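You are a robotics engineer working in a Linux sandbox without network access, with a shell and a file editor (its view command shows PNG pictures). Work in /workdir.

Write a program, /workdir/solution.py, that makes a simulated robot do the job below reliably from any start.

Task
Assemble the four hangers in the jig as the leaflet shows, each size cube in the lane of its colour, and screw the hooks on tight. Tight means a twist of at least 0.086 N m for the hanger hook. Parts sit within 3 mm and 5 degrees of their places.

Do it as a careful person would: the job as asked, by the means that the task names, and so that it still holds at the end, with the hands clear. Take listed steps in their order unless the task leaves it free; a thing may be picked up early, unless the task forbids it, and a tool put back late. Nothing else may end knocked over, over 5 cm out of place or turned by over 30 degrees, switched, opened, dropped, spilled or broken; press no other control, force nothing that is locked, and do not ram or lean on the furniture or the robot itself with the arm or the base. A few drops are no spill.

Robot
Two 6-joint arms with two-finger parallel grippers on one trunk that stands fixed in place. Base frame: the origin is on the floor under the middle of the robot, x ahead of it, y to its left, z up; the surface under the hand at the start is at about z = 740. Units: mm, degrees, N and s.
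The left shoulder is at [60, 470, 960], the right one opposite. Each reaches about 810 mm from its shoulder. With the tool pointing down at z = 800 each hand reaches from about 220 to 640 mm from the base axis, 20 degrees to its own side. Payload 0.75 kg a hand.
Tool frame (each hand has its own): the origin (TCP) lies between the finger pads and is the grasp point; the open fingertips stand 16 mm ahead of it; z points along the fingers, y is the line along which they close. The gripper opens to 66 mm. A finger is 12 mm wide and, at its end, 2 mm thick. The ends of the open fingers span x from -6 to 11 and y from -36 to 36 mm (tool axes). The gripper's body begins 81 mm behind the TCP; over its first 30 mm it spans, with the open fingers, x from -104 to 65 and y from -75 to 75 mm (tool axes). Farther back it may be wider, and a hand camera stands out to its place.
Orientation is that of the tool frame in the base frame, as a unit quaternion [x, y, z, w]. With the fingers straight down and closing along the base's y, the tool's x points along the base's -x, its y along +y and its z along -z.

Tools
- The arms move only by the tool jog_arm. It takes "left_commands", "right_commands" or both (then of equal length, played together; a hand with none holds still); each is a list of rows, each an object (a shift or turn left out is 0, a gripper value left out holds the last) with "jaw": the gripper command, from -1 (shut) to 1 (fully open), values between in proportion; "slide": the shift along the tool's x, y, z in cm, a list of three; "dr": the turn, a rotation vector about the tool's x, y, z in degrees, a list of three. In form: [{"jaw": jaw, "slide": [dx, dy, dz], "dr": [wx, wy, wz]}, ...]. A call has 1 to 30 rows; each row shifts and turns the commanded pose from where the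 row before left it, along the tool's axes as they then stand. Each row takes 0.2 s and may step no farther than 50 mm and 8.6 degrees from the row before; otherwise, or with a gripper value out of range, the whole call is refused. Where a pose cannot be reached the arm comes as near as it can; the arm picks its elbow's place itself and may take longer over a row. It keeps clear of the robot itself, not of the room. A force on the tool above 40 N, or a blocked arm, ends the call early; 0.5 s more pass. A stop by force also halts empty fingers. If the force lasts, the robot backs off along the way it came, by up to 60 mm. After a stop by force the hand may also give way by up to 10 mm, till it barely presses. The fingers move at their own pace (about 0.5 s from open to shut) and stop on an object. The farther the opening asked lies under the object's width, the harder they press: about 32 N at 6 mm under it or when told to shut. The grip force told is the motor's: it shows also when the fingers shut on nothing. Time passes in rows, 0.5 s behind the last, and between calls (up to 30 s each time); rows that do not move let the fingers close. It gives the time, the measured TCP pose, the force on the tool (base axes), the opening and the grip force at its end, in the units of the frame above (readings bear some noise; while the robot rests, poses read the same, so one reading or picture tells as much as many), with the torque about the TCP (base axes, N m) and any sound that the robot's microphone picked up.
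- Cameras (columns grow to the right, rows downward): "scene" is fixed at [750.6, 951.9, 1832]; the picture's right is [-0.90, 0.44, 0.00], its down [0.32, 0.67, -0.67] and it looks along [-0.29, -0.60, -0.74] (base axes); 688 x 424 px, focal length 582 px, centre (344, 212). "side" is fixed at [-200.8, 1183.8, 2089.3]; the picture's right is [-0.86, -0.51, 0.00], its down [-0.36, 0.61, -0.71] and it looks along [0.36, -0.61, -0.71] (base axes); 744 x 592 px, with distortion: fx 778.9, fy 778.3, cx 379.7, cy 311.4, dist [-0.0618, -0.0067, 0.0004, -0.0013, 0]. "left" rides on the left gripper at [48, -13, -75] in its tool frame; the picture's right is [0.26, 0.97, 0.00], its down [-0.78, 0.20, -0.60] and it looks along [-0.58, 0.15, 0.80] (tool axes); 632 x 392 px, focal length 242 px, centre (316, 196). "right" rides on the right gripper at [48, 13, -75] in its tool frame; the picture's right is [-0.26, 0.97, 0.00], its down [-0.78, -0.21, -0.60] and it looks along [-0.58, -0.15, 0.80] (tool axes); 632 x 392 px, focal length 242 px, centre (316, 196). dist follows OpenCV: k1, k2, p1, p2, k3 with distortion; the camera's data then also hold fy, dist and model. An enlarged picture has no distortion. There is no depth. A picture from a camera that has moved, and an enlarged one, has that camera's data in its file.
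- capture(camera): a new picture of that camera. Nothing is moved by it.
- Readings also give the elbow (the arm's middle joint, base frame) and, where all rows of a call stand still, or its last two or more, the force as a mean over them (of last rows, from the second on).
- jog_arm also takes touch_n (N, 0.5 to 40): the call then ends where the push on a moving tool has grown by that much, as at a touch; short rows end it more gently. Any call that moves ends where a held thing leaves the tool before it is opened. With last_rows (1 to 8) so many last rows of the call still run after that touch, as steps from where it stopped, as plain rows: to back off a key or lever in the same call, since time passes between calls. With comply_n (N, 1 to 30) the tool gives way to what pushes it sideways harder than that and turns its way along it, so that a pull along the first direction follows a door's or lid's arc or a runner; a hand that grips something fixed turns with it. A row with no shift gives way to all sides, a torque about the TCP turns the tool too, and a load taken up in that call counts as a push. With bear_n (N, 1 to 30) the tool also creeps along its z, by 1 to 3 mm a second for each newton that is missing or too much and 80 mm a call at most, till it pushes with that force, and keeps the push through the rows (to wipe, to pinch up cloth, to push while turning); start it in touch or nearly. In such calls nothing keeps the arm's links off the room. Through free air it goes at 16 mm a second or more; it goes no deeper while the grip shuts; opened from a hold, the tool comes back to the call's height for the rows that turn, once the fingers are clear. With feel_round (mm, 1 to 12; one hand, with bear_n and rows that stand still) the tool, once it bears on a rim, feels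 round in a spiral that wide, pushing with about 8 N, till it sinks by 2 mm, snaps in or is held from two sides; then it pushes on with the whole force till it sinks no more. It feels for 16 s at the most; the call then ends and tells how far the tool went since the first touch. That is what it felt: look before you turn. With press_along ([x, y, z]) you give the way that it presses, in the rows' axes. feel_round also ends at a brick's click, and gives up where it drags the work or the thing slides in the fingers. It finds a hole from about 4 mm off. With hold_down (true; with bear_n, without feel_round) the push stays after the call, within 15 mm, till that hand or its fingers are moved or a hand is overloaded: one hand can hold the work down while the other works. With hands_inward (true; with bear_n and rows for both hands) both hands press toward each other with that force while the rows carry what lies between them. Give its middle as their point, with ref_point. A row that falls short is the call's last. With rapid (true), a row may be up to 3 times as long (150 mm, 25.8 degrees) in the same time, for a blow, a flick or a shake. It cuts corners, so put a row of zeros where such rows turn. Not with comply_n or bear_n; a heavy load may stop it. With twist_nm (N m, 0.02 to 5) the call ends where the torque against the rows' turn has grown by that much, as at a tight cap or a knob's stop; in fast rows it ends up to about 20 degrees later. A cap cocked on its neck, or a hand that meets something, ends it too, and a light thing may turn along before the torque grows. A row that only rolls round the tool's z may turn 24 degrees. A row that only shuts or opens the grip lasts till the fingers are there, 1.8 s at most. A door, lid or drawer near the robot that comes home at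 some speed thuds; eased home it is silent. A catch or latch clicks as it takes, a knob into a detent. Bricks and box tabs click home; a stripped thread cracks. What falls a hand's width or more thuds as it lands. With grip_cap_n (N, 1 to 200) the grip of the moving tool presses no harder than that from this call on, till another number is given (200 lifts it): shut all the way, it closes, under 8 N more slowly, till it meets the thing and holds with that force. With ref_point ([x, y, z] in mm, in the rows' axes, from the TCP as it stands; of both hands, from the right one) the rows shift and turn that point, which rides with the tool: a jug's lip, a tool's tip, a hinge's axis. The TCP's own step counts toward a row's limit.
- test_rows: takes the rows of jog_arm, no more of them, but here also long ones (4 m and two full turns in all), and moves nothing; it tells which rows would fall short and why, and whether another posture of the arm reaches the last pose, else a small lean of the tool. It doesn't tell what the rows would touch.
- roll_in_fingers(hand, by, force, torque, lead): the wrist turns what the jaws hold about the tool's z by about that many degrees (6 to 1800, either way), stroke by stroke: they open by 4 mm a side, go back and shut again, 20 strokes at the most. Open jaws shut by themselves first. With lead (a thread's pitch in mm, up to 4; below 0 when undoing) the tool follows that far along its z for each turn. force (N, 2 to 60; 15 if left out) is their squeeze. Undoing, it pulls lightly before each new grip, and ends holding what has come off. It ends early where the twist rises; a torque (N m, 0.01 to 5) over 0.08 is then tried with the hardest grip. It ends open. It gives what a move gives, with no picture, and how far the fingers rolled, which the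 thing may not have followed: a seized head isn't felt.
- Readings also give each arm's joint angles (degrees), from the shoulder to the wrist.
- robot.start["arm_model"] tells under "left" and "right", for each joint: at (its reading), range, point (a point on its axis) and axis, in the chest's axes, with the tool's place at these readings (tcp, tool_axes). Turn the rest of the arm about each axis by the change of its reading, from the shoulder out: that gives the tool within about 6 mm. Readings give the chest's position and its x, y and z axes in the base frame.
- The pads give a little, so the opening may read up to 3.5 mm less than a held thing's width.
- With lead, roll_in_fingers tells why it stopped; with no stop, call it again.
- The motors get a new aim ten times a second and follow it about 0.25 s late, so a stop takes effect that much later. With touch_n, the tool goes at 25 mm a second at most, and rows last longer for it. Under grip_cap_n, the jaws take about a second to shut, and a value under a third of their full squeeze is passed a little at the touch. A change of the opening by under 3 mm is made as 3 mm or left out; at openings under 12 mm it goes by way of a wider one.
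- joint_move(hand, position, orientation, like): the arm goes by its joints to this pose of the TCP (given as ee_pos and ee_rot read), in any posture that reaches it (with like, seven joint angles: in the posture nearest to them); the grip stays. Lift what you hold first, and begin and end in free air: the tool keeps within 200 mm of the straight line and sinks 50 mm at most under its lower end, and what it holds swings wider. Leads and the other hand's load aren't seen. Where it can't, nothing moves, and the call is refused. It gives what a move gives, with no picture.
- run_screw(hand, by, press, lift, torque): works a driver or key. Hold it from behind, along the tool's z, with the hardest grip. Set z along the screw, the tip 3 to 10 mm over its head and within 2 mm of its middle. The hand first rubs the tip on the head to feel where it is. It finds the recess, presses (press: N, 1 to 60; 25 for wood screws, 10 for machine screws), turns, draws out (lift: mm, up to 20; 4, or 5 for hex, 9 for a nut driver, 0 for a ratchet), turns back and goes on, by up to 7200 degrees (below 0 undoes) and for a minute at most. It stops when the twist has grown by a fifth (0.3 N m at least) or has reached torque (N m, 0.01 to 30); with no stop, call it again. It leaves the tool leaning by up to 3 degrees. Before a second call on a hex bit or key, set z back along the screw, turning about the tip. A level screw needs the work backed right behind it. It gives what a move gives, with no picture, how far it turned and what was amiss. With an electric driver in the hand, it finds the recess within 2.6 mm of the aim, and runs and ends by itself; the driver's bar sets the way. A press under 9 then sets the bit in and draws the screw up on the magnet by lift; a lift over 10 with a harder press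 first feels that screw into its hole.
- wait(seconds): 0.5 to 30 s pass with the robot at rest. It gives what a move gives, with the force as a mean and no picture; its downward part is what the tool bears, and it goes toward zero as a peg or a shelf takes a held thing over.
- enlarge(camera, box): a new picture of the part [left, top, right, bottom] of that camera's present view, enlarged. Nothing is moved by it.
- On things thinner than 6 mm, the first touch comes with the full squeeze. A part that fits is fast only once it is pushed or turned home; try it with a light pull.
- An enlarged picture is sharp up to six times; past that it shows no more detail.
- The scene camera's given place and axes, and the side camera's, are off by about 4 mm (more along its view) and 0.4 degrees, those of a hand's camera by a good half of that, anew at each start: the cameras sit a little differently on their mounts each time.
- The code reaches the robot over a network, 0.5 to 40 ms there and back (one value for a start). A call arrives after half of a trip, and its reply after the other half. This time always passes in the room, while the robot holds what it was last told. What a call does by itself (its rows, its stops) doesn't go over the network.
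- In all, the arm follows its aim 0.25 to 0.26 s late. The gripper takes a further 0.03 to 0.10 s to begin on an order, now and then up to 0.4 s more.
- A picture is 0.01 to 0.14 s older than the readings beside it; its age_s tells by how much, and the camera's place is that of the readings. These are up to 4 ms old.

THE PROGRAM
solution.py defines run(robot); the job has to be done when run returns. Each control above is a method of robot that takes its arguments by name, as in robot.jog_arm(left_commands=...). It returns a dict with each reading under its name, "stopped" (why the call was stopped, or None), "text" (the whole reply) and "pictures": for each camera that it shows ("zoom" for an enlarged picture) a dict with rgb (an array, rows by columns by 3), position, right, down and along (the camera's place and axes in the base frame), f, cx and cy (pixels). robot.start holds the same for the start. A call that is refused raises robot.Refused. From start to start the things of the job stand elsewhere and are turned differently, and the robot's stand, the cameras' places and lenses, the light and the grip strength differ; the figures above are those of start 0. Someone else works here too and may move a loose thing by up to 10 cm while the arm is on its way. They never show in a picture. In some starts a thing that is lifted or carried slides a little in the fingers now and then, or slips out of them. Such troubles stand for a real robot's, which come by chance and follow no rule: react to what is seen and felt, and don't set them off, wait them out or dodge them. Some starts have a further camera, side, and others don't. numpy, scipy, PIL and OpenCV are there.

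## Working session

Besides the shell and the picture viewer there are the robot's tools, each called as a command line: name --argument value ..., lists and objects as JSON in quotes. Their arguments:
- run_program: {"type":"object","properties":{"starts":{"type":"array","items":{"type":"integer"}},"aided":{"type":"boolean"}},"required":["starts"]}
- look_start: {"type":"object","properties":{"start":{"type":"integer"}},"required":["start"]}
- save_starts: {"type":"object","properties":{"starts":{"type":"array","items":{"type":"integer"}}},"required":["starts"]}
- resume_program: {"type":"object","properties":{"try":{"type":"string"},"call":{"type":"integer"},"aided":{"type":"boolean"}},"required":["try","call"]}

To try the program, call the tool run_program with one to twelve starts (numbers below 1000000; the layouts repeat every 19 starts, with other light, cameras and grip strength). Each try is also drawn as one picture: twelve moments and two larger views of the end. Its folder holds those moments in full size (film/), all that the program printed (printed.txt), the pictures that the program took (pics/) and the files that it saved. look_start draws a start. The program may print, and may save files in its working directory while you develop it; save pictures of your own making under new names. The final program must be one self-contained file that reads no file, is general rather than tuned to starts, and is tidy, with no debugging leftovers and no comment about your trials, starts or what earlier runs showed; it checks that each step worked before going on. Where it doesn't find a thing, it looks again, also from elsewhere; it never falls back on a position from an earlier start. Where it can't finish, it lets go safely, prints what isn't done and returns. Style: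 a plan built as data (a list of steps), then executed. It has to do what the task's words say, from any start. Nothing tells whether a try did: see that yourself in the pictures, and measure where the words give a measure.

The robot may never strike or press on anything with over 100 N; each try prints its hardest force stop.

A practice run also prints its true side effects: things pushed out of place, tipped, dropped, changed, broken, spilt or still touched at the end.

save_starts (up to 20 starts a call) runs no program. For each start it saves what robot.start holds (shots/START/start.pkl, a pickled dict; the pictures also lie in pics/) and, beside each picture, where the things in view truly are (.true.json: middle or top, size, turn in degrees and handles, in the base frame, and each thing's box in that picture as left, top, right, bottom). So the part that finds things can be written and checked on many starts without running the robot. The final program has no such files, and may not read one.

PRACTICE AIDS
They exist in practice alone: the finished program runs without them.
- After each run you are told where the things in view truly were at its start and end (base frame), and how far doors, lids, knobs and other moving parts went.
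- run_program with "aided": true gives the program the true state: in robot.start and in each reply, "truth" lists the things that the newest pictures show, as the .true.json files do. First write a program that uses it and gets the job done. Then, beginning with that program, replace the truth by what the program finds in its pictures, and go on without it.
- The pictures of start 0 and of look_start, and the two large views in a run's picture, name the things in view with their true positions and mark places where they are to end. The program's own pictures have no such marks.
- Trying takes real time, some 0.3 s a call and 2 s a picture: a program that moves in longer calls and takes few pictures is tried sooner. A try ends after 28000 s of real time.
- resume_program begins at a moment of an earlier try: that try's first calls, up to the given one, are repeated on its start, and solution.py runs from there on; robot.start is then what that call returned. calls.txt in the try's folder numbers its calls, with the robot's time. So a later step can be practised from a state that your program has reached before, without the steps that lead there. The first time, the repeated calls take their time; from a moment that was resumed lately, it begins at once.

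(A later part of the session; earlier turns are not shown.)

```bash
cd /workdir; cat src/20_arm.py src/30_sight.py
```

```text
# ---------------------------------------------------------------- the arms

class Arm:
    """One arm. Joint vectors are readings; poses are true ones, as far as the arm is calibrated."""

    JOINTS = [0, 1, 3, 4, 5, 6]
    LEAST_KNEE = 24 * RAD
    LEAST_WRIST = 12 * RAD

    def __init__(self, robot, side):
        self.robot, self.side = robot, side
        model = robot.start['arm_model'][side]
        points = np.array(model['point'])[self.JOINTS]
        upper = points[2] - points[1]
        self.sense = model['axis'][0][2]
        self.shoulder = points[1] + np.round(robot.start['chest position'])
        self.upper = np.linalg.norm(upper)
        self.bend = math.atan2((rot_z(self.sense * model['at'][0] * RAD).T @ upper)[0], upper[2]) - model['at'][1] * RAD
        self.fore = np.linalg.norm(points[4] - points[2])
        self.hand = np.linalg.norm(model['tcp'] - points[4])
        self.limits = np.array(model['range'])[self.JOINTS] * RAD + np.array([5, -5]) * RAD
        self.limits[1, 1] += 3.5 * RAD
        self.limits[2, 0], self.limits[4, 0] = self.LEAST_KNEE, self.LEAST_WRIST
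        self.errors = np.zeros(15)      # of the joints' zeros (6), the shoulder's place (3), the camera's mount (6)
        self.note(robot.start)
        self.whole_view = robot.start['pictures'][side]
        self.mount = inv(self.links(self.q)[2]) @ camera_pose(self.whole_view)
        self.aim = self.q - self.slack(self.q)[0]       # what the motors were last told
        self.wish = self.q.copy()                       # where that was meant to bring the joints
        self.drift = np.zeros(6)
        self.load, self.hold = None, np.eye(4)          # the part in the fingers, and its pose in the tool frame

    def links(self, q):
        """Elbow, wrist and tool pose of the ideal arm."""
        base = rot_z(self.sense * q[0])
        elbow = self.shoulder + base @ rot_y(q[1] + self.bend)[:, 2] * self.upper
        fore = base @ rot_y(q[1] + q[2])
        wrist = elbow + fore[:, 2] * self.fore
        R = fore @ rot_z(self.sense * q[3]) @ rot_y(q[4]) @ rot_z(self.sense * q[5])
        return elbow, wrist, pose(R, wrist + R[:, 2] * self.hand)

    def tool(self, q, errors=None):
        errors = self.errors if errors is None else errors
        return shifted(self.links(q + errors[:6])[2], errors[6:9])

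    @property
    def tcp(self):
        return self.tool(self.q)

    @property
    def lens(self):
        """The hand camera's pose in the tool frame."""
        return nudged(self.mount, self.errors[9:])

    def joints(self, T):
        """The readings at which the tool truly has this pose, or None if it is out of range."""
        w = T[:3, 3] - T[:3, 2] * self.hand - self.shoulder - self.errors[6:9]
        c = (w @ w - self.upper ** 2 - self.fore ** 2) / (2 * self.upper * self.fore)
        if abs(c) > 1:
            return None
        knee, heading = math.acos(c), math.atan2(w[1], w[0])
        lift = (math.atan2(math.hypot(w[0], w[1]), w[2])
                - math.atan2(self.fore * math.sin(knee), self.upper + self.fore * c))
        M = (rot_z(heading) @ rot_y(lift + knee)).T @ T[:3, :3]
        q = np.array([self.sense * heading, lift - self.bend, knee + self.bend,
                      self.sense * math.atan2(M[1, 2], M[0, 2]), math.acos(min(1.0, M[2, 2])),
                      self.sense * math.atan2(M[2, 1], -M[2, 0])]) - self.errors[:6]
        return q if np.all((q > self.limits[:, 0]) & (q < self.limits[:, 1])) else None

    def posture(self, T):
        q = self.joints(T)
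        if q is None:
            raise Trouble(f'the {self.side} arm does not reach')
        return q

    def bearing(self, point):
        return math.atan2(point[1] - self.shoulder[1], point[0] - self.shoulder[0])

    def slack(self, q):
        """How far the joints sag from their aim, and how far friction makes them trail it."""
        lever = math.sin(q[1] + self.bend) + 0.6 * math.sin(q[1] + q[2])
        return (np.array([0, lever, 0.35, 0, 0.1, 0]) * RAD,
                np.array([0.17, 0.25 + 0.52 * lever, 0.38, 0.05, 0.08, 0]) * RAD)

    def note(self, reply):
        """Takes in a reply. The rounded joint angles are sharpened with the tool's and the elbow's readings."""
        read = {key[len(self.side) + 1:]: value for key, value in reply.items() if key.startswith(self.side)}
        rough = np.array(read['joint angles'])[self.JOINTS] * RAD
        axes = Rotation.from_quat(read['ee_rot']).as_matrix()

        def misfit(q):
            elbow, _, T = self.links(q)
            return np.r_[(q - rough) / (0.04 * RAD), (T[:3, 3] - read['ee_pos']) / 0.06,
                         (elbow - read['elbow']) / 0.15, rotvec(axes.T @ T[:3, :3]) / (0.05 * RAD)]

        self.q = rough - np.linalg.lstsq(slopes(misfit, rough), misfit(rough), rcond=None)[0]
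        self.opening = read['finger_gap']
        self.force, self.moment = np.array(read['ft_force']), np.array(read['moment'])

    def rows(self, path):
        """Rows that take the joints along the path, with sag and friction allowed for."""
        rows = []
        for q in path:
            sag, friction = self.slack(q)
            aim = q - sag + friction * np.clip((q - self.wish) / (0.04 * RAD), -1, 1) - self.drift
            length, angle = gap(self.links(self.aim)[2], self.links(aim)[2])
            for step in np.linspace(self.aim, aim, 2 + int(max(length / 45, angle / (8 * RAD))))[1:]:
                move = inv(self.links(self.aim)[2]) @ self.links(step)[2]
                rows.append({'slide': (move[:3, 3] / 10).tolist(), 'dr': (rotvec(move[:3, :3]) / RAD).tolist()})
                self.aim = step
            self.wish = np.array(q)
        return rows

    def play(self, rows, **options):
        for first in range(0, len(rows), 30):
            reply = self.robot.jog_arm(**{self.side + '_commands': rows[first:first + 30]}, **options)
            self.note(reply)
            if reply['stopped']:
                self.aim, self.wish = self.q - self.slack(self.q)[0], self.q.copy()
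                raise Trouble(f"the {self.side} arm was stopped: {reply['stopped']}")

    def follow(self, path, learn=0.0, rest=0):
        """Moves along the path. In free air, a share of the miss is learnt for the next move."""
        self.wish = self.q.copy()
        self.play(self.rows(path) + [{}] * rest)
        self.drift += learn * (self.q - self.wish)

    def straight(self, start, goal, step=10.0):
        length, angle = gap(start, goal)
        return [self.posture(between(start, goal, share)) for share in eased(max(length / step, angle / (5 * RAD)))]

    def glide(self, goal, step=10.0, learn=0.0, rest=0):
        self.follow(self.straight(self.tcp, goal, step), learn, rest)

    def settle(self, goal, within=0.6, point=(0, 0, 0)):
        """Homes in on the goal, in free air, till a point of the tool frame is that near its place sideways."""
        for _ in range(6):
            self.glide(goal, learn=0.35)
            miss = apply(self.tcp, point) - apply(goal, point)
            if np.linalg.norm(miss[:2]) < within and abs(miss[2]) < 2 * within:
                break

    def spin(self, angles, **options):
        """Rolls the last joint alone, by one angle a row. Tells whether it got there without a stop."""
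        reply = self.robot.jog_arm(**{self.side + '_commands': [{'dr': [0, 0, a / RAD]} for a in angles]}, **options)
        self.note(reply)
        self.aim[5] += self.sense * sum(angles)
        if reply['stopped']:
            self.aim = self.q - self.slack(self.q)[0]
        return not reply['stopped']

    @property
    def twist(self):
        """The torque against a roll that does up a screw."""
        return -self.moment @ self.tcp[:3, 2]

    def jaws(self, opening, **options):
        self.play([{'jaw': float(np.clip(opening / 33 - 1, -1, 1))}], **options)

    def lifted(self, q, rise):
        """The joints for a hand that much higher, drawn in as far as the reach demands."""
        T = raised(self.tool(q), rise)
        inward = -rot_z(self.bearing(T[:3, 3] - T[:3, 2] * self.hand))[:, 0]
        options = (self.joints(shifted(T, back * inward)) for back in range(0, 200, 10))
        return next((option for option in options if option is not None), None)

    def strain(self, q):
        """How awkward a posture is: zero in mid range, growing towards the limits and the stretched arm."""
        room = np.minimum(q - self.limits[:, 0], self.limits[:, 1] - q) / RAD
        return float((np.maximum(1 - room / [10, 12, 24, 50, 20, 25], 0) ** 2).sum())

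    def points(self, T, opening=None, hold=None, kind=None):
        """Points on the hand at pose T, and on what it holds."""
        if hold is None and opening is None and self.load:
            hold, kind = self.hold, self.load.kind
        points = hand_points(round(self.opening if opening is None else opening))
        return apply(T, points if hold is None else np.r_[points, apply(hold, part_points(kind))])

    def reset_aim(self):
        """Tells the motors their aim outright, which rows alone cannot. Only in free air."""
        self.aim, self.drift = self.q - self.slack(self.q)[0], np.zeros(6)
        T = self.links(self.aim)[2]
        self.note(self.robot.joint_move(hand=self.side, position=T[:3, 3].tolist(),
                                        orientation=Rotation.from_matrix(T[:3, :3]).as_quat().tolist()))


# ---------------------------------------------------------------- pictures

class View:
    """A picture with the true pose of its camera, and the fingers that stand in it."""

    def __init__(self, picture, T, mount, fingers):
        self.rgb = np.asarray(picture['rgb'], np.float32)
        self.f, self.centre = picture['f'], np.array([picture['cx'], picture['cy']]) - 0.5
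        self.size = np.array(self.rgb.shape[1::-1])
        self.pose, self.mount, self.fingers = T, mount, fingers
        self.layers = {}

    @property
    def eye(self):
        return self.pose[:3, 3]

    def depth(self, points):
        return (points - self.eye) @ self.pose[:3, 2]

    def project(self, points):
        seen = (points - self.eye) @ self.pose[:3, :3]
        return seen[..., :2] / np.maximum(seen[..., 2:], 1) * self.f + self.centre

    def rays(self, pixels):
        flat = (np.asarray(pixels, float) - self.centre) / self.f
        return np.concatenate([flat, np.ones_like(flat[..., :1])], -1) @ self.pose[:3, :3].T

    def shows(self, pixels, border=0):
        return ((pixels > border) & (pixels < self.size - 1 - border)).all(-1)

    def hit(self, pixels, z):
        """Where the pixels' rays meet the level plane at height z."""
        rays = self.rays(pixels)
        return self.eye + rays * ((z - self.eye[2]) / np.minimum(rays[..., 2:], -1e-3))

    def layer(self, name, make):
        if name not in self.layers:
            self.layers[name] = make()
        return self.layers[name]

    def blurred(self, sigma):
        return self.layer(sigma, lambda: cv2.GaussianBlur(self.rgb, (0, 0), sigma))

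    def tint(self, paint):
        return self.layer(paint, lambda: tint(self.blurred(0.7), paint))


def look(arm, target=None, span=None):
    """A picture by the arm's camera; with a target, enlarged to show span (mm) round it."""
    picture, whole = None, arm.whole_view
    if target is not None:
        seen = apply(inv(arm.tcp @ arm.lens), target)
        size = np.array(whole['rgb'].shape[1::-1])
        half = size / 2 * np.clip(span * whole['f'] / max(seen[2], 1) / size[1], 1 / 6, 1)
        middle = np.clip(seen[:2] / max(seen[2], 1) * whole['f'] + [whole['cx'], whole['cy']], half, size - half)
        if half[0] < 0.45 * size[0]:
            frame = np.r_[middle - half, middle + half].tolist()
            picture = arm.robot.enlarge(camera=arm.side, box=frame)['pictures']['zoom']
    picture = picture or arm.robot.capture(camera=arm.side)['pictures'][arm.side]
    mount = inv(arm.links(arm.q)[2]) @ camera_pose(picture)
    fingers = Thing('fingers', arm.tcp, pieces=finger_pieces(arm.opening + 1.5 * bool(arm.load)))
    return View(picture, arm.tcp @ nudged(mount, arm.errors[9:]), mount, fingers)


def tint(rgb, colour):
    """How strongly the pixels lean to a colour: about 0.4 or more for the colour itself, about 0 for all else."""
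    r, g, b = np.moveaxis(rgb, -1, 0)
    lean = {'red': lambda: np.minimum(r - g, r - 2.5 * g + 1.5 * b),
            'yellow': lambda: np.minimum(r - b, g - b - 1.3 * (r - g)),
            'green': lambda: g - np.maximum(r, b),
            'blue': lambda: b - np.maximum(r, g)}[colour]()
    return np.maximum(lean, 0) / (rgb.max(-1) + 30)


def likeness(rgb, paint):
    """From 0 to 1: how much the pixels look like pale wood, or like one of the colours."""
    if paint in COLOURS:
        return ramp(tint(rgb, paint), 0.08, 0.28)
    r, g, b = np.moveaxis(rgb, -1, 0)
    hue = ramp((g - b) / (r + 25), 0.05, 0.14) * ramp((g - b) / (np.maximum(r - b, 0) + 6), 0.33, 0.48) * ramp(r - g, -12, -2)
    return np.maximum(hue, 0.7 * ramp(np.minimum(r, g), 235, 250))


def shades(rgb):
    """Brightness and colour, on scales on which a clear edge is a step of about one."""
    r, g, b = np.moveaxis(np.log(rgb + 14), -1, 0)
    return np.stack([(r + g + b) * 0.8, (r - g) * 5, (g - b) * 5], -1)


def sample(image, pixels):
    flat = pixels.reshape(len(pixels), -1, 2).astype(np.float32)
    return cv2.remap(image, flat[..., 0], flat[..., 1], cv2.INTER_LINEAR).reshape(pixels.shape[:-1] + image.shape[2:])


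# ---------------------------------------------------------------- fitting shapes to pictures

STEPS = 6       # kept as candidates for each point of an outline


def outline(view, pieces, T, spacing=4.0):
    """Points on the outline of the pieces (in their frame), its outward normals in the picture, and their paints."""
    eye = apply(inv(T), view.eye)
    rims = []
    for piece in pieces:
        world, first = apply(T, piece.corners), piece.corners[:3]
        if view.depth(world).min() < 15 or (
                piece.paint == 'hole' and unit(np.cross(*np.diff(first, axis=0))) @ unit(eye - first[0]) < 0.2):
            continue
        pixels = view.project(world)
        order = cv2.convexHull(pixels.astype(np.float32), returnPoints=False)[:, 0]
        a, b = piece.corners[order], piece.corners[np.roll(order, -1)]
        along = pixels[np.roll(order, -1)] - pixels[order]
        lengths = np.linalg.norm(along, axis=1)
        ends = np.cumsum(lengths)
        marks = np.arange(spacing / 2, ends[-1], spacing)
        k = np.searchsorted(ends, marks)
        outward = unit(np.cross(b - eye, a - eye))
        points = b[k] + ((ends[k] - marks) / lengths[k])[:, None] * (a[k] - b[k]) + piece.radius * outward[k]
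        shown = view.shows(view.project(apply(T, points)), 4)
        rims.append((piece, outward, points[shown], unit(along[k][shown, ::-1] * (1, -1)), outward[k][shown]))
    found = [(np.zeros((0, 3)), np.zeros((0, 2)), np.zeros(0, str))]
    for piece, _, points, normals, away in rims:
        probes = points - eye + away * np.linalg.norm(points - eye, axis=1, keepdims=True) * 1.5 / view.f
        free = np.ones(len(points), bool)
        for other, outward, *_ in rims:
            if other is not piece and other.paint == piece.paint and len(outward) > 2:
                free &= (probes @ outward.T).max(1, initial=-math.inf) > other.radius
        found.append((points[free], normals[free], np.full(free.sum(), piece.paint)))
    return [np.concatenate(column) for column in zip(*found)]


def steps_across(view, pixels, normals, paints, reach):
    """The best few steps in the picture along each normal, within reach (pixels): their offsets and strengths."""
    stride = float(np.clip(round(np.median(reach) / 25), 1, 3))
    count = math.ceil(min(reach.max() / stride, 70)) + 8
    offsets = np.arange(-count, count + 1) * stride
    lines = pixels[:, None] + offsets[:, None] * normals[:, None]
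    sideways = 1.5 * stride * normals[:, None, ::-1] * (1, -1)
    rgb = sum(sample(view.blurred(0.6 * stride), lines + k * sideways) for k in (-1, 0, 1)) / 3
    shade = shades(rgb)
    jump = np.linalg.norm(np.roll(shade, 1, 1) - np.roll(shade, -1, 1), axis=2)
    strength = jump ** 2 / (jump ** 2 + 0.2 ** 2)
    within, without = np.roll(rgb, 3, 1), np.roll(rgb, -3, 1)
    for paint in set(paints):
        rows = paints == paint
        if paint == 'wood' or paint in COLOURS:
            strength[rows] *= 0.1 + 0.9 * likeness(within[rows], paint) * (1 - 0.7 * likeness(without[rows], paint))
        elif paint == 'hole':
            strength[rows] *= 1.5 * ramp(shades(without[rows])[..., 0] - shades(within[rows])[..., 0], 0, 1)
        elif paint != 'cone':
            beyond = np.max([np.roll(jump[rows], -k, 1) for k in (4, 5, 6, 7)], axis=0)
            strength[rows] *= 1 - 0.75 * ramp(beyond / (jump[rows] + 0.1), 0.3, 1)
    before, after = np.roll(jump, 1, 1), np.roll(jump, -1, 1)
    strength *= (jump > before) & (jump >= after) & (abs(offsets) <= np.minimum(reach, offsets[-9])[:, None]) & view.shows(lines, 3)
    offsets = offsets + stride * np.clip(0.5 * (after - before) / (2 * jump - before - after + 1e-6), -0.5, 0.5)
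    best = np.argsort(-strength, axis=1)[:, :STEPS]
    return np.take_along_axis(offsets, best, 1), np.take_along_axis(strength, best, 1)


@dataclass
class Sight:
    """A view, the pose at which a thing is expected in it, and what may stand in front of the thing."""
    view: View
    pose: np.ndarray
    screens: tuple = ()

    def evidence(self, pieces, x, doubt):
        """For each point of the outline: how it moves with a nudge, where it is found, how surely, and how sharply."""
        view, T = self.view, nudged(self.pose, x)
        points, normals, paints = outline(view, pieces, T)
        shown = ~Obstacles([view.fingers, *self.screens]).hide(view.eye, apply(T, points))
        points, normals, paints = points[shown], normals[shown], paints[shown]
        if not len(points):
            return np.zeros((0, 6)), np.zeros((0, STEPS)), np.zeros((0, STEPS)), np.zeros(0)
        J = slopes(lambda y: (view.project(apply(nudged(self.pose, y), points)) * normals).sum(1), x)
        sharp = np.maximum(0.6, 0.11 * view.f / view.depth(apply(T, points)))
        reach = 2.5 * np.sqrt(((J @ doubt) * J).sum(1)) + 3 * sharp
        offsets, strengths = steps_across(view, view.project(apply(T, points)), normals, paints, reach)
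        return J, offsets + (J @ x)[:, None], strengths, sharp


@dataclass
class Fit:
    nudge: np.ndarray       # of the expected pose
    weight: np.ndarray      # its inverse covariance, from the pictures alone
    agreeing: float         # points of the outline that were found
    sought: int

    @property
    def share(self):
        return self.agreeing / max(self.sought, 1)


def track(sights, pieces, spread, tries=48):
    """Fits the pieces to their outlines in the sights. The spread (mm, degrees; own axes) tells how far off they may be."""
    spread = np.array(spread) * [1, 1, 1, RAD, RAD, RAD]
    prior, doubt, x = np.diag(spread ** -2.0), np.diag(spread ** 2), np.zeros(6)
    draws = np.random.default_rng(0).normal(size=(tries, 6))
    draws[0] = 0
    for shrink, count in ((0.09, tries), (0.1, tries // 3), (1, 1)):
        J, found, strengths, sharp = map(np.concatenate, zip(*[sight.evidence(pieces, x, doubt) for sight in sights]))
        if len(J) < 8:
            return Fit(np.zeros(6), np.zeros((6, 6)), 0, len(J))
        xs = x + draws[:count] @ np.linalg.cholesky(doubt).T
        wide = np.sqrt(((J @ doubt) * J).sum(1))
        products = (J[:, :, None] * J[:, None]).reshape(-1, 36)
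        for share in np.r_[0.4 * 0.75 ** np.arange(9), 0, 0, 0]:
            scale = np.hypot(sharp, share * wide)
            near = strengths * np.exp(-0.5 * ((found - (xs @ J.T)[..., None]) / scale[:, None]) ** 2)
            total = near.sum(2) + 0.12
            trust = near / (total * 4 * scale ** 2)[..., None]
            weights = (trust.sum(2) @ products).reshape(-1, 6, 6)
            xs = np.linalg.solve(weights + prior, ((trust * found).sum(2) @ J)[..., None])[..., 0]
        best = np.argmax(np.log(total).sum(1) / 4 - 0.5 * ((xs @ prior) * xs).sum(1))
        x, doubt = xs[best], doubt * shrink
    return Fit(x, weights[best], float((1 - 0.12 / total[best]).sum()), len(J))


def blobs(view, colour, z):
    """Middle and area, on the level plane at z, of each whole blob of a colour."""
    masks = [(view.tint(colour) > level).astype(np.uint8) for level in (0.18, 0.27, 0.36, 0.45)]
    found = []
    for contour in [c for mask in masks for c in cv2.findContours(mask, cv2.RETR_EXTERNAL, cv2.CHAIN_APPROX_NONE)[0]]:
        if len(contour) >= 8 and view.shows(contour[:, 0], 1).all():
            moments = cv2.moments(view.hit(cv2.convexHull(contour)[:, 0], z)[:, :2].astype(np.float32))
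            if moments['m00'] > 1:
                found.append((np.array([moments['m10'] / moments['m00'], moments['m01'] / moments['m00'], z]),
                              moments['m00']))
    return found
```

```bash
cd /workdir; cat src/35_find.py src/40_calib.py src/50_cell.py
```

```text
# ---------------------------------------------------------------- finding things in pictures

def spot_jig(view):
    """The jig's rough pose, from its row of colour patches; None if fewer than three show."""
    spots = [(LANES[colour], middle) for colour in COLOURS for middle, area in blobs(view, colour, FLOOR_Z)
             if 1200 < area < 4500]
    best = []
    for (lane_a, a), (lane_b, b) in product(spots, spots):
        if lane_b > lane_a and 0.8 < np.linalg.norm(b - a) / (lane_b - lane_a) < 1.25:
            row = sorted({lane: p for lane, p in spots
                          if np.linalg.norm(a + (b - a) * (lane - lane_a) / (lane_b - lane_a) - p) < 15}.items())
            best = max(best, row, key=len)
    if len(best) < 3:
        return None
    across = best[-1][1] - best[0][1]
    R = rot_z(math.atan2(across[1], across[0]))
    return pose(R, np.mean([p - R @ (lane, 60, 0) for lane, p in best], axis=0))


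class LabelSight(Sight):
    """A sight of the jig in which the middles of its white labels count."""

    def middle(self, T, label):
        for half in ((12, 16), (8.5, 13), (8.5, 13)):
            spots = label + np.stack(np.meshgrid(*[np.arange(-h, h + 0.1, 0.4) for h in half], [0]), -1)[:, :, 0]
            pixels = self.view.project(apply(T, spots))
            rgb = sample(self.view.rgb, pixels)
            white = np.maximum(rgb[..., 2] - 1.15 * np.percentile(rgb[..., 2], 45) - 3, 0) * (spots[..., 0] > -127.5)
            label = (spots * white[..., None]).sum((0, 1)) / white.sum() if white.sum() > 1 else label
        extent = np.sqrt(((spots - label) ** 2 * white[..., None]).sum((0, 1)) / max(white.sum(), 1))
        whole = (self.view.shows(pixels, 1).all() and 2.8 < extent[0] < 4.3 and 4.6 < extent[1] < 6.2
                 and (rgb[..., 0] < 0.55 * np.median(rgb[..., 0])).mean() < 0.003)
        return label if whole else None

    def evidence(self, pieces, x, doubt):
        T = nudged(self.pose, x)
        pairs = [(label, seen) for label in LABELS if (seen := self.middle(T, label)) is not None] * 8
        labels, seen = np.reshape(pairs, (-1, 2, 3)).transpose(1, 0, 2)
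        J = slopes(lambda y: self.view.project(apply(nudged(self.pose, y), labels)).ravel(), x)
        found = (self.view.project(apply(T, seen)) - self.view.project(apply(T, labels))).ravel() + J @ x
        return J, np.outer(found, np.ones(STEPS)), np.full((len(J), STEPS), 1 / STEPS), np.full(len(J), 0.6)


def measure_empty_jig(view):
    """The pose of the empty jig and the fit that gave it, in a view whose own pose may be some degrees off."""
    T = spot_jig(view)
    if T is None:
        return None
    for kinds, spread in (((Sight,), (6, 6, 12, 4, 4, 3)), ((Sight, LabelSight), (3, 3, 4, 2, 2, 1))):
        blocks = [Thing('jig', T, pieces=SHAPES['jig'][1:])]
        fit = track([kind(view, T, blocks) for kind in kinds], PATCHES, spread)
        T = nudged(T, fit.nudge)
    return (T, fit) if fit.agreeing > 50 and fit.share > 0.5 else None


def skeleton(corners, spacing):
    """Points along a line through the corners, and its direction at each."""
    corners = np.array(corners, float)
    found = [(a + share * (b - a), unit(b - a)) for a, b in zip(corners, corners[1:])
             for count in [max(1, round(np.linalg.norm(b - a) / spacing))] for share in (np.arange(count) + 0.5) / count]
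    return np.array(found).transpose(1, 0, 2)


# The middle line of a part, how far beside it the ground shows, points past its ends, and a point on its axis.
SKELETONS = {
    'bar': (skeleton([(0, -130, 6), (0, 130, 6)], 20), 15, [(0, y, 6) for y in (-140, -133, 133, 140)], 6),
    'yoke': (skeleton([(0, -128, 5), (0, -30, 43), (0, 30, 43), (0, 128, 5)], 20), 19, [(0, y, 4) for y in (-140, -133, 133, 140)], 43),
    'hook': (skeleton([piece.corners[0] for piece in SHAPES['hook'][2:]] + [SHAPES['hook'][-1].corners[1]], 10), 7, [], 17),
}


def presence(view, kind, points):
    """How much the picture looks like that kind of part at the points; below zero where they are not in sight."""
    def make():
        if kind == 'hook':
            grey = shades(view.blurred(0.6))[..., 0]
            found = ramp(cv2.morphologyEx(grey, cv2.MORPH_GRADIENT, np.ones((3, 3))), 0.1, 0.45)
        else:
            found = likeness(view.blurred(0.8), 'wood')
        found = cv2.GaussianBlur(found, (0, 0), 0.8)
        for piece in view.fingers.pieces:
            cv2.fillConvexPoly(found, cv2.convexHull(view.project(apply(view.fingers.pose, piece.corners)).astype(np.int32)), -1)
        found[[0, -1]] = found[:, [0, -1]] = -1
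        return found

    pixels = np.clip(view.project(points) + 0.5, 0, view.size - 1).astype(int)
    return view.layer((kind == 'hook', 'presence'), make)[pixels[..., 1], pixels[..., 0]]


def scan(views, kind, places):
    """Poses at which the pictures may show a part of that kind standing on one of the places, the likeliest first."""
    (line, directions), beside, past, height = SKELETONS[kind]
    spots = places[:, None] + np.r_[[height * UP], ring(1.6 * beside, height, 8)]
    places = places[np.any([(found[:, 0] > 0.3) & (found[:, 1:].mean(1) < 0.7)
                            for found in (presence(view, kind, spots) for view in views)], axis=0)]
    yaws, scores = degrees(0, 345, 15) if kind == 'hook' else degrees(-90, 85, 5), []
    for R in map(rot_z, yaws):
        points = places[:, None] + np.r_[line, np.reshape(past, (-1, 3))] @ R.T
        middles = points[:, :len(line)]
        total, count = np.full(points.shape[:2], 0.06), np.full(points.shape[:2], 0.2)
        for view in views:
            aside = beside * unit(np.cross(directions @ R.T, middles - view.eye))
            value, left, right = (presence(view, kind, where) for where in (points, middles + aside, middles - aside))
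            seen = value >= 0
            seen[:, :len(line)] &= np.minimum(left, right) >= 0
            total += seen * np.c_[value[:, :len(line)] * (1 - np.maximum(left, right)), 1 - value[:, len(line):]]
            count += seen
        scores.append((total / count).mean(1))
    best, turn = np.max(scores, axis=0), np.argmax(scores, axis=0)
    while best.max(initial=0) > (0.36 if kind == 'hook' else 0.6):
        index = best.argmax()
        yield flat_pose(places[index], yaws[turn[index]])
        best[np.linalg.norm(places - places[index], axis=1) < 12] = 0


def face_score(view, T):
    """How well the picture shows the holes of a cube at this pose, and the Y of its labels upright."""
    strokes = [(3.2, -2.8), (3.2, -1.2), (2.3, 1.3), (4.1, 1.3), (1.3, 2.9), (5.1, 2.9)]
    gaps = [(1.2, -2.8), (5.2, -2.8), (1.2, -1.2), (5.2, -1.2), (3.2, 3.0), (3.2, 3.6)]
    faces = ([(A, strokes + gaps, np.min) for A in spins(4)]
             + [(pose(rot_y(side * 90 * RAD)), np.r_[ring(5, 0, 6), ring(1.7, 0, 6)][:, :2], np.max) for side in (-1, 1)])
    score = 0.0
    for A, marks, channel in faces:
        points = apply(T @ A, np.insert(marks, 0, 8, axis=1))
        facing, pixels = unit(view.eye - points[0]) @ (T @ A)[:3, 0], view.project(points)
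        if facing > 0.25 and view.shows(pixels, 1).all() and not Obstacles([view.fingers]).hide(view.eye, points).any():
            light, dark = np.log(channel(sample(view.rgb, pixels), axis=1) + 30).reshape(2, -1)
            score += facing * (light.mean() - dark.mean())
    return score


def measure_cube(view, colour, place, screens):
    """The pose of the cube that stands near the place, with its hole and its labels the way they are; or None."""
    starts = [flat_pose(place, yaw) for yaw in degrees(0, 60, 30)]
    fits = [(T, track([Sight(view, T, screens)], cube_pieces(colour)[:1], (4, 4, 1.5, 0.3, 0.3, 12), 24)) for T in starts]
    T, fit = max(fits, key=lambda pair: pair[1].agreeing)
    if fit.agreeing < 12 or fit.share < 0.55:
        return None
    ways = [np.eye(4), pose(rot_x(math.pi))] + [A @ pose(rot_x(90 * RAD)) for A in spins(4)]
    return max((nudged(T, fit.nudge) @ A for A in ways), key=lambda P: face_score(view, P) + 0.05 * P[2, 2])


# ---------------------------------------------------------------- calibration

ERROR_SPREAD = np.r_[np.full(6, 3 * RAD), 2, 2, 10, np.full(3, 2.5), np.full(3, 0.25 * RAD)]


@dataclass
class Sighting:
    """Where the jig stood before a hand's camera at some joint readings."""
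    arm: Arm
    q: np.ndarray
    mount: np.ndarray
    jig: np.ndarray
    whitening: np.ndarray

    def misfit(self, errors, jig):
        miss = inv(self.arm.tool(self.q, errors) @ nudged(self.mount, errors[9:]) @ self.jig) @ jig
        return self.whitening @ np.r_[miss[:3, 3], rotvec(miss[:3, :3])]


def sighting(arm, view, jig, fit):
    floor = np.diag(np.r_[np.full(3, 0.3), np.full(3, 0.04 * RAD)] ** 2)
    whitening = np.linalg.cholesky(np.linalg.inv(np.linalg.inv(fit.weight) + floor)).T
    return Sighting(arm, arm.q.copy(), view.mount, inv(view.pose) @ jig, whitening)


def adjust(sightings, jig):
    """Fits the arms' errors and the jig's place to the sightings. Gives the jig's pose and each sighting's misfit."""
    arms = list(dict.fromkeys(s.arm for s in sightings))

    def unpack(x):
        return dict(zip(arms, x[3:].reshape(-1, 15) * ERROR_SPREAD)), flat_pose((x[0], x[1], FLOOR_Z), x[2] * RAD)

    def misfit(x):
        errors, T = unpack(x)
        return np.concatenate([s.misfit(errors[s.arm], T) for s in sightings] + [x[3:]])

    start = np.concatenate([jig[:2, 3], [yaw_of(jig) / RAD]] + [arm.errors / ERROR_SPREAD for arm in arms])
    result = least_squares(misfit, start, loss='soft_l1', f_scale=2.5, max_nfev=40)
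    errors, jig = unpack(result.x)
    for arm in arms:
        arm.errors = errors[arm]
    return jig, np.linalg.norm(result.fun[:6 * len(sightings)].reshape(-1, 6), axis=1)


def viewpoints(arm, target, headings, slants, rolls, distances):
    """The postures from which the arm's camera sees the target, in the part of its picture that the fingers leave free.

    Angles are in degrees: headings count from the shoulder's bearing, slants from straight down."""
    for heading, slant, roll, distance in product(headings, slants, rolls, distances):
        R = rot_z(arm.bearing(target) + heading * RAD) @ rot_y(math.pi - slant * RAD) @ rot_z((roll + 90) * RAD)
        q = arm.joints(pose(R @ rot_x(-14 * RAD), target - distance * R[:, 2]) @ inv(arm.lens))
        if q is not None:
            yield q


# ---------------------------------------------------------------- the workplace

def fixture(T, *pieces):
    return Thing('fixture', T, pieces=list(pieces))


class Cell:
    """What is known of the workplace, and moves that keep clear of it."""

    def __init__(self, robot):
        self.robot = robot
        self.left, self.right = self.arms = [Arm(robot, 'left'), Arm(robot, 'right')]
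        self.things = [fixture(np.eye(4), box((0, 1200), (-900, 900), (0, TABLE_Z)),
                               box((-200, 182), (-610, 610), (0, 838)))]
        self.unknown = fixture(np.eye(4), box((0, 1200), (-900, 900), (0, 850)), box((660, 1200), (-420, 220), (0, 1000)))
        self.things.append(self.unknown)
        self.jig = self.bench = None

    def ground(self, places):
        """The places, set down on the table, the tray or the jig's floor."""
        heights = np.full(len(places), TABLE_Z if self.bench else TRAY_Z)
        for thing, top in ((self.bench, TRAY_Z), (self.jig, FLOOR_Z)):
            if thing:
                corners, local = thing.pieces[0].corners, apply(inv(thing.pose), places)
                heights[((local > corners.min(0)) & (local < corners.max(0)))[:, :2].all(1)] = top
        return np.c_[places[:, :2], heights]

    def other(self, arm):
        return self.right if arm is self.left else self.left

    def obstacles(self, arm, *but):
        """Everything that the arm may hit, the other hand included."""
        other = self.other(arm)
        hand = fixture(other.tcp, box((-30, 30), (-60, 60), (-80, 16)), box((-106, 67), (-78, 78), (-240, -72)))
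        return Obstacles([thing for thing in self.things if thing is not arm.load and thing not in but] + [hand])

    def route(self, arm, goal):
        """The lowest way to the goal that keeps clear of everything, as joint vectors."""
        room = self.obstacles(arm)
        ends = [arm.tcp, arm.tool(goal)]
        tight = [room.clearance(arm.points(T)) for T in ends]
        for rise in (0, 30, 60, 100, 150, 210):
            top = min(T[2, 3] for T in ends) + rise
            via = [q if top <= T[2, 3] else arm.lifted(q, top - T[2, 3]) for q, T in zip((arm.q, goal), ends)]
            if any(q is None for q in via):
                continue
            path = []
            for a, b in zip([arm.q] + via, via + [goal]):
                if a is not b:
                    length, angle = gap(arm.tool(a), arm.tool(b))
                    path += [a + share * (b - a) for share in eased(max(length / 36, angle / (7 * RAD), abs(b - a).max() / (9 * RAD)))]
            checks = [arm.tool(q) for pair in zip([arm.q] + path, path) for q in (sum(pair) / 2, pair[1])]
            if all(room.clearance(arm.points(T)) > min([22] + [0.8 * c - 1 + 0.2 * gap(T, end)[0] for c, end in zip(tight, ends)])
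                   for T in checks):
                return path
        raise Trouble(f'no clear way for the {arm.side} arm')

    def travel(self, arm, goal):
        path = self.route(arm, goal)
        arm.drift[:] = 0
        arm.follow(path, rest=2)

    def park(self, arm):
        side = np.sign(arm.shoulder[1])
        T = pose(hand_axes(0, 0), (arm.shoulder[0] + 260, arm.shoulder[1] - 30 * side, 1030))
        if gap(arm.tcp, T)[0] > 20:
            self.travel(arm, arm.posture(T))

    def make_room(self, arm):
        self.park(self.other(arm))

    def free_views(self, arm, postures, margin=30):
        room = self.obstacles(arm)
        return [q for q in postures if arm.strain(q) < 0.7 and room.clearance(arm.points(arm.tool(q))) > margin]

    def find_jig(self, arm):
        """Looks round from above till the empty jig is seen."""
        for heading, reach in product((50, 35, 65), (470, 380)):
            R = hand_axes(-np.sign(arm.shoulder[1]) * heading * RAD, 10 * RAD)
            self.travel(arm, arm.joints(pose(R, (arm.shoulder + reach * unit(-R[:, 0] * (1, 1, 0))) * (1, 1, 0) + 990 * UP)))
            view = look(arm)
            found = measure_empty_jig(view)
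            if found:
                return sighting(arm, view, *found), found[0]
        raise Trouble('the jig is not to be seen')

    def calibrate(self):
        """Finds the jig, and from pictures of it how the hands truly stand at given readings."""
        self.jig = self.jig or Thing('jig', np.eye(4))
        sightings = []
        for arm in self.arms:
            self.park(arm)
            arm.reset_aim()
        for arm in reversed(self.arms):
            first, rough = self.find_jig(arm)
            own = [first]
            jig = adjust(own, rough)[0]
            options = self.free_views(arm, viewpoints(arm, apply(jig, (0, 25, 0)), (-40, -20, 0, 20, 40), (10, 22, 34, 46),
                                                      (-50, -25, 0, 25, 50), (240, 310)), 25)
            visited = [arm.q]
            while len(own) < 8 and len(visited) < 15:
                spread = np.array([min(np.linalg.norm(q - old) for old in visited) for q in options])
                near = np.array([np.linalg.norm(q - arm.q) for q in options])
                visited.append(options[int(np.argmax(spread - 0.35 * near))])
                self.travel(arm, visited[-1])
                view = look(arm)
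                found = measure_empty_jig(view)
                if found:
                    own.append(sighting(arm, view, *found))
                    jig = adjust(own, jig)[0]
            self.park(arm)
            sightings += own
        self.jig.pose, misfits = adjust(sightings, jig)
        log('misfits', misfits.round(1))
        self.things.append(self.jig)
```

```bash
cd /workdir; cat src/60_plan.py src/65_eyes.py
```

```text
# ---------------------------------------------------------------- choosing grips

TIP = np.array([2.5, 0.0, 16.0])        # the middle of the fingertips, in the tool frame
STEEPEST = 63 * RAD
LIFT, HEADROOM = 25.0, 12.0             # straight up out of a rack; above a stud before coming down


def grip(point, R, depth):
    """The tool pose with these axes at which the fingertips reach that far beyond the point."""
    return pose(R, point + depth * R[:, 2] - R @ TIP)


def backed(T, distance):
    """The hand drawn back, halfway between its own axis and straight up."""
    return shifted(T, distance * unit(UP - T[:3, 2]))


@dataclass
class Handling:
    """How a kind of part is taken and set down."""
    grips: list             # tool poses in the part's frame, each with a cost
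    alike: list             # turns that leave the part as it was
    width: float            # between the pads
    opening: float          # of the jaws, on the way in and out
    hover: float            # from how far the hand comes in
    entry: float            # how far above its place the part meets the stud or slot
    lead: tuple             # the point of the part that meets it
    play: float             # how far off that may be


HANDLING = {
    'bar': Handling([(grip((0, 0, 74), hand_axes(h, t), 8), 0) for h in degrees(0, 170, 10) for t in degrees(0, 60, 7.5)],
                    spins(2), 5, 24, 50, BLOCK_TOP, (0, 0, 0), 1.8),
    'yoke': Handling([(grip((0, -y, z), hand_axes(90 * RAD, t), 5), (y - 15) ** 2 / 2000)
                      for y, z in ((15, 47), (30, 43), (45, 36), (60, 30)) for t in degrees(-30, 60, 5)],
                     spins(2), 14, 32, 50, STUD_TOP - BAR_TOP - 34, (0, 0, 34), 0.7),
    'cube': Handling([(grip((0, 0, 0), hand_axes(0, t), 3), 0) for t in degrees(-175, 180, 5)]
                     + [(grip((0, 0, 0), rot_x(side * 90 * RAD) @ hand_axes(0, t), 3), 0)
                        for side in (-1, 1) for t in degrees(0, 80, 10)],
                     spins(4), 16, 27, 50, STUD_TOP - YOKE_TOP, (0, 0, -8), 0.7),
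    'hook': Handling([(grip((0, 0, 9), hand_axes(h, t), 4), 0) for h in (0, math.pi) for t in degrees(-30, 55, 5)],
                     spins(1), 13, 28, 85, STUD_TOP - CUBE_TOP, (0, 0, 0), 0.6),
}


def reach_cost(arm, T, *near):
    """What it costs the arm to bring the tool to T, and from there to some poses nearby."""
    tilt = math.acos(np.clip(-T[2, 2], -1, 1))
    postures = []
    for X in (T, *near):
        q = arm.joints(X) if tilt < STEEPEST else None
        if q is None or postures and abs(q - postures[0]).max() > 45 * RAD:
            return math.inf
        postures.append(q)
    return 1.5 * max(map(arm.strain, postures)) + 0.4 * (tilt / STEEPEST) ** 2


def squeeze_cost(room, T, opening, hover):
    """What it costs to bring the open hand in to T past the obstacles."""
    points = apply(T, hand_points(opening))
    fingers, body = points[:-len(HAND_BODY)], points[-len(HAND_BODY):]
    body_room = room.clearance(body, 20)
    if body_room < 6 or room.clearance(fingers, 2) < 1.5:
        return math.inf
    way = [room.clearance(fingers + 5 * UP, 7)] + [room.clearance(apply(backed(T, share * hover), hand_points(opening)), 7)
                                                   for share in (0.3, 0.6)]
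    return math.inf if min(way) < 1.5 else 2 * (1 - body_room / 20) ** 2 + 3 * (1 - min(way) / 7) ** 2


def grip_costs(arm, how, poses, rise, room=None, wanted=None):
    """For each grip, its least cost with the part at one of the poses, and that pose."""
    costs, chosen = np.full(len(how.grips), math.inf), [None] * len(how.grips)
    for index, (G, extra) in enumerate(how.grips):
        if wanted is not None and not wanted[index]:
            continue
        options = sorted(((reach_cost(arm, P @ G, backed(P @ G, how.hover), raised(P @ G, rise)) + extra / 2, k)
                          for k, P in enumerate(poses)))
        for cost, k in options:
            if cost < costs[index]:
                cost += squeeze_cost(room, poses[k] @ G, how.opening, how.hover) if room else 0
            if cost < costs[index]:
                costs[index], chosen[index] = cost, poses[k]
    return costs, chosen


@dataclass
class Leg:
    """One carry: an arm takes the part, lying at start, with a grip, and sets it down at goal."""
    arm: Arm
    start: np.ndarray
    grip: np.ndarray
    goal: np.ndarray
    last: bool
    cost: float             # of the whole way, later legs included


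def first_leg(cell, part, goals, stops=()):
    """The first leg of the cheapest way to one of the goals, by way of the stops where the part may change hands."""
    how = HANDLING[part.kind]
    rooms = [cell.obstacles(arm, part) for arm in cell.arms]

    def station(poses, rise):
        found = [grip_costs(arm, how, poses, rise, room) for arm, room in zip(cell.arms, rooms)]
        return np.concatenate([costs for costs, _ in found]), [T for _, chosen in found for T in chosen]

    stations = ([station([part.pose @ A for A in how.alike], LIFT), station(goals, how.entry + HEADROOM)]
                + [station([T @ A for A in how.alike], LIFT + HEADROOM) for T in stops])
    costs = np.array([costs for costs, _ in stations])
    legs = (costs[:, None] + costs[None]).min(2) + 1.5
    to_go = np.where(np.arange(len(stations)) == 1, 0, math.inf)
    for _ in range(2):
        to_go[2:] = (legs + to_go).min(1)[2:]
    target = int(np.argmin(legs[0] + to_go))
    cost = (legs[0] + to_go)[target]
    if cost == math.inf:
        return None
    best = int(np.argmin(costs[0] + costs[target]))
    arm, index = divmod(best, len(how.grips))
    return Leg(cell.arms[arm], stations[0][1][best], how.grips[index][0], stations[target][1][best], target == 1, cost)


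def fork_pose(top, heading, tilt, roll):
    """The hand astride the top of a hook's loop, which lies on the axis of the last joint."""
    R = hand_axes(heading, tilt, roll)
    return pose(R, top - 5 * R[:, 2])


def fork_stance(arm, top, room=None):
    """Cost, heading and tilt of the best stance from which the hand can roll a hook through half a turn."""
    best = (math.inf, 0, 0)
    for tilt, turn in product(degrees(0, 45, 5), degrees(-45, 45, 15)):
        heading = arm.bearing(top) + turn
        poses = [fork_pose(top, heading, tilt, roll) for roll in degrees(-90, 120, 30)]
        cost = max(reach_cost(arm, T, backed(T, 35)) for T in poses[::len(poses) - 1])
        if room and cost < best[0]:
            free = min(room.clearance(arm.points(T, 66), 20) for T in poses)
            cost += math.inf if free < 5 else 2 * (1 - free / 20) ** 2
        best = min(best, (cost, heading, tilt))
    return best


def far_lane_cost(arm, jig):
    """What the hardest lane costs the arm that sets the yokes and the hooks, with the jig at this pose."""
    lane = max((jig @ pose(p=(x, 0, 0)) for x in LANES.values()), key=lambda T: np.linalg.norm(T[:3, 3] - arm.shoulder))
    return (grip_costs(arm, HANDLING['yoke'], [raised(lane, BAR_TOP) @ A for A in spins(2)], 60)[0].min()
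            + grip_costs(arm, HANDLING['hook'], [raised(lane, CUBE_TOP) @ A for A in spins(24)], 25)[0].min()
            + fork_stance(arm, apply(lane, (0, 0, CUBE_TOP + LOOP_TOP)))[0])


# ---------------------------------------------------------------- looking

PADS = pose(p=TIP - 5 * UP)         # where a part lies between the fingers, in the tool frame
CLOSE_UPS = {'bar': ((0, 0, 70), 70), 'yoke': ((0, 0, 52), 55), 'cube': ((0, 0, 0), 40), 'hook': ((0, 0, 14), 48)}


def area(low, high, spacing):
    return np.stack(np.meshgrid(*[np.arange(a, b, spacing) for a, b in zip(low, high)], [0]), -1).reshape(-1, 3)


class Eyes:
    """Finds and measures things with the cameras on the hands."""

    def __init__(self, cell):
        self.cell = cell

    def screens(self, arm, *but):
        """What may hide a thing from the arm's camera."""
        held = [Thing(arm.load.kind, arm.tcp @ arm.hold)] if arm.load and arm.load not in but else []
        return held + [thing for thing in self.cell.things if thing not in (arm.load, self.cell.unknown, *but)]

    def pictures(self, arm, kind, T):
        point, span = CLOSE_UPS[kind]
        return [look(arm, apply(T, point), span)] + ([] if kind == 'cube' else [look(arm)])

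    def scout(self, arm, low, high, count):
        """Pictures of a patch of the table, each from the spot that shows the most of what has been seen the least."""
        cell = self.cell
        cell.make_room(arm)
        arm.jaws(66)
        places = cell.ground(area(low, high, 30)) + 12 * UP
        targets = cell.ground(area(low + 40, high, 90))
        options = cell.free_views(arm, [q for target in targets for q in viewpoints(
            arm, target, (0,), (0, 18, 36), (-40, 0, 40), (290,))])
        if not options:
            return
        fingers, room = Obstacles([fixture(np.eye(4), *finger_pieces(66))]), Obstacles(self.screens(arm))
        frame = View(arm.whole_view, arm.lens, arm.mount, None)
        shown = []
        for T in map(arm.tool, options):
            local = apply(inv(T), places)
            shown.append((frame.shows(frame.project(local), 15) & ~fingers.hide(frame.eye, local)
                          & ~room.hide(apply(T, frame.eye), places)) * ramp(np.linalg.norm(local - frame.eye, axis=1), 520, 330))
        shown, need = np.array(shown), np.ones(len(places))
        for _ in range(count):
            ways = np.array([np.linalg.norm(q - arm.q) for q in options])
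            best = int(np.argmax(shown @ need / (4 + ways)))
            need *= 1 - 0.85 * shown[best]
            shown[best] = 0
            cell.travel(arm, options[best])
            yield look(arm)

    def vacant(self, part):
        """Tells whether the part, where it seems to be, is clear of all that is known."""
        points = part_points(part.kind)
        others = [thing for thing in self.cell.things if thing is not self.cell.unknown]
        return Obstacles(others).clearance(apply(part.pose, points[abs(points[:, 1]) < 90]) + 3 * UP) > -2.5

    def spot(self, arm, views, kind, colour, places):
        """The parts of that kind that the views show and that are not known yet."""
        if kind == 'cube':
            yield from self.spot_cubes(arm, views[-1], colour)
            return
        for T in islice(scan(views, kind, places), 60):
            part = Thing(kind, T)
            if self.vacant(part):
                fit = track([Sight(view, T, self.screens(arm)) for view in views], part.pieces, (3, 4, 1, 0.3, 0.3, 8 if kind == 'hook' else 2.5))
                log('   spot', kind, T[:3, 3], round(fit.share, 2), fit.sought)
                if fit.share > 0.55 and fit.agreeing > 30:
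                    part.pose = nudged(T, fit.nudge)
                    yield part

    def spot_cubes(self, arm, view, colour):
        tried = []
        for middle, size in blobs(view, colour, TRAY_Z + 8):
            for _ in range(2):
                middle = view.hit(view.project(middle), self.cell.ground(middle[None])[0, 2] + 8)
            if (150 < size < 900 and all(np.linalg.norm(middle - other) > 10 for other in tried) and len(tried) < 4
                    and self.vacant(Thing('cube', pose(p=middle + 4 * UP)))):
                tried.append(middle)
                T = measure_cube(look(arm, middle, 45), colour, middle, self.screens(arm))
                log('   spot cube', colour, middle, size, T is not None and T[:3, 2])
                if T is not None:
                    yield Thing('cube', T, colour)

    def search(self, arm, wanted, low, high, count):
        """Looks over a patch of the table for parts, given by kind and colour. Those found leave the list and are given."""
        low, high = np.array(low, float), np.array(high, float)
        places, views, found = self.cell.ground(area(low, high, 3)), [], []
        for view in self.scout(arm, low, high, count) if wanted else ():
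            views.append(view)
            for kind, colour in dict.fromkeys(wanted):
                for part in islice(self.spot(arm, views[-4:], kind, colour, places), wanted.count((kind, colour))):
                    wanted.remove((kind, colour))
                    found.append(part)
                    self.cell.things.append(part)
            if not wanted:
                break
        return found

    def survey(self):
        """Finds the parts: the bars and cubes with the left arm, the yokes and hooks with the right one."""
        cell, side = self.cell, self.cell.jig.place[1]
        cell.things = [thing for thing in cell.things if thing.kind in ('fixture', 'jig')]
        bars = self.search(cell.left, [('bar', '')] * 4, (300, side + 130), (690, side + 470), 6)
        if len(bars) < 4:
            raise Trouble('not all bars are to be seen')
        middle = np.mean([bar.place for bar in bars], axis=0) * (1, 1, 0)
        cell.bench = Thing('bench', flat_pose(middle, np.median([wrap(yaw_of(bar.pose), math.pi) for bar in bars])))
        cell.things.append(cell.bench)
        wanted = [('cube', colour) for colour in COLOURS]
        self.search(cell.left, wanted, (210, side + 130), (740, 560), 8)
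        others = [('yoke', '')] * 4 + [('hook', '')] * 4
        corners = apply(cell.bench.pose, [(-210, -745, 0), (110, -470, 0)])[:, :2]
        yokes = [part for part in self.search(cell.right, others, *corners, 8) if part.kind == 'yoke']
        if len(yokes) == 4:
            way = middle - np.mean([yoke.place for yoke in yokes], axis=0)
            cell.bench.pose = flat_pose(middle, math.atan2(-way[0], way[1]))
        if cell.unknown in cell.things:
            cell.things.remove(cell.unknown)
        log('bench', middle, yaw_of(cell.bench.pose) / RAD, 'missing', wanted + others)

    def lose(self, arm, part):
        """Forgets a part that is not where it was, and looks for it round there."""
        self.cell.things.remove(part)
        if not self.search(arm, [(part.kind, part.colour)], part.place[:2] - 130, part.place[:2] + 130, 4):
            log('   NOT FOUND', part.kind)

    def measure(self, arm, part, spread):
        """Corrects the pose of a standing part. Tells whether it is there."""
        sights = [Sight(view, part.pose, self.screens(arm, part)) for view in self.pictures(arm, part.kind, part.pose)]
        level = flat_pose(part.place, 0)
        fit = track([Sight(sight.view, level, sight.screens) for sight in sights],
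                    [piece.moved(inv(level) @ part.pose) for piece in part.pieces], spread)
        log('   measure', part.kind, fit.nudge[:3], fit.nudge[3:] / RAD, round(fit.share, 2), fit.sought)
        there = fit.share > 0.42 and fit.agreeing > 15
        if there:
            part.pose = nudged(level, fit.nudge) @ inv(level) @ part.pose
        return there

    def check_hold(self, arm):
        """Measures how the part lies in the fingers. Tells whether it is still there."""
        part, frame = arm.load, arm.tcp @ PADS
        if arm.opening < HANDLING[part.kind].width - 3.5:
            return False
        sights = [Sight(view, frame, self.screens(arm, part)) for view in self.pictures(arm, part.kind, arm.tcp @ arm.hold)]
        twist = 4 if part.kind in ('bar', 'hook') else 1.5
        fit = track(sights, [piece.moved(inv(PADS) @ arm.hold) for piece in part.pieces], (2.5, 0.7, 2.5, twist, 5, twist))
        log('   hold', part.kind, fit.nudge[:3], fit.nudge[3:] / RAD, round(fit.share, 2), fit.sought, arm.opening)
        if fit.share > 0.42:
            arm.hold = nudged(PADS, fit.nudge) @ inv(PADS) @ arm.hold
        return True

    def measure_lane(self, arm):
        """How the jig is displaced from where it is thought to be, as the arm sees it from here."""
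        jig = self.cell.jig
        screens = self.screens(arm, jig) + [Thing('jig', jig.pose, pieces=jig.pieces[1:])]
        view = look(arm)
        fit = track([kind(view, jig.pose, screens) for kind in (Sight, LabelSight)], PATCHES, (1.5, 1.5, 0.7, 0.2, 0.2, 0.4))
        log('   lane', fit.nudge[:3], fit.nudge[3:] / RAD, round(fit.share, 2), fit.sought)
        return apply(nudged(jig.pose, fit.nudge) @ inv(jig.pose), arm.tcp[:3, 3] * (1, 1, 0) + FLOOR_Z * UP) - arm.tcp[:3, 3] * (1, 1, 0) - FLOOR_Z * UP

    def measure_stud(self, arm, bar):
        """How the stud's tip is displaced from where it is thought to be, seen past the held part from both sides."""
        tip, above = raised(bar.pose, STUD_TOP), arm.tcp
        ahead = unit((tip[:3, 3] - (above @ arm.lens)[:3, 3]) * (1, 1, 0))
        room, sights = self.cell.obstacles(arm), []
        for side in (-1, 1):
            for aside, rise in ((26, 2), (20, 2), (26, 18), (20, 18), (26, 36), (14, 10)):
                T = shifted(above, side * aside * np.cross(UP, ahead) + 6 * ahead + rise * UP)
                if arm.joints(T) is not None and room.clearance(arm.points(T)) > 6:
                    arm.glide(T, rest=2)
                    sights.append(Sight(look(arm, tip[:3, 3] - 6 * UP, 30), tip, self.screens(arm, bar)))
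                    break
        stud = [rod((0, 0, -24), (0, 0, -10), 2.5), bar.pieces[-1].moved(pose(p=-STUD_TOP * UP))]
        fit = track(sights, stud, (2, 2, 0.8, 1, 1, 0.01)) if sights else None
        log('   stud', fit.nudge[:3], fit.nudge[3:] / RAD, round(fit.share, 2), fit.sought, len(sights))
        if not fit or fit.share < 0.35:
            raise Trouble('the stud is not to be seen')
        return tip[:3, :3] @ fit.nudge[:3]

    def measure_jig(self, arm):
        """Finds the jig anew, after it has moved."""
        cell, jig = self.cell, self.cell.jig
        sights = []
        for view in self.scout(arm, jig.place[:2] - 130, jig.place[:2] + 130, 4):
            found = measure_empty_jig(view)
            if found:
                T = flat_pose((*found[0][:2, 3], FLOOR_Z), yaw_of(found[0]))
                sights += [kind(view, T, [Thing('jig', T, pieces=jig.pieces[1:])]) for kind in (Sight, LabelSight)]
                fit = track(sights, PATCHES, (4, 4, 0.1, 0.01, 0.01, 1.5))
                jig.pose = nudged(T, fit.nudge)
                log('   jig', jig.place, yaw_of(jig.pose) / RAD, round(fit.share, 2))
                return
        raise Trouble('the jig is not to be seen')
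```

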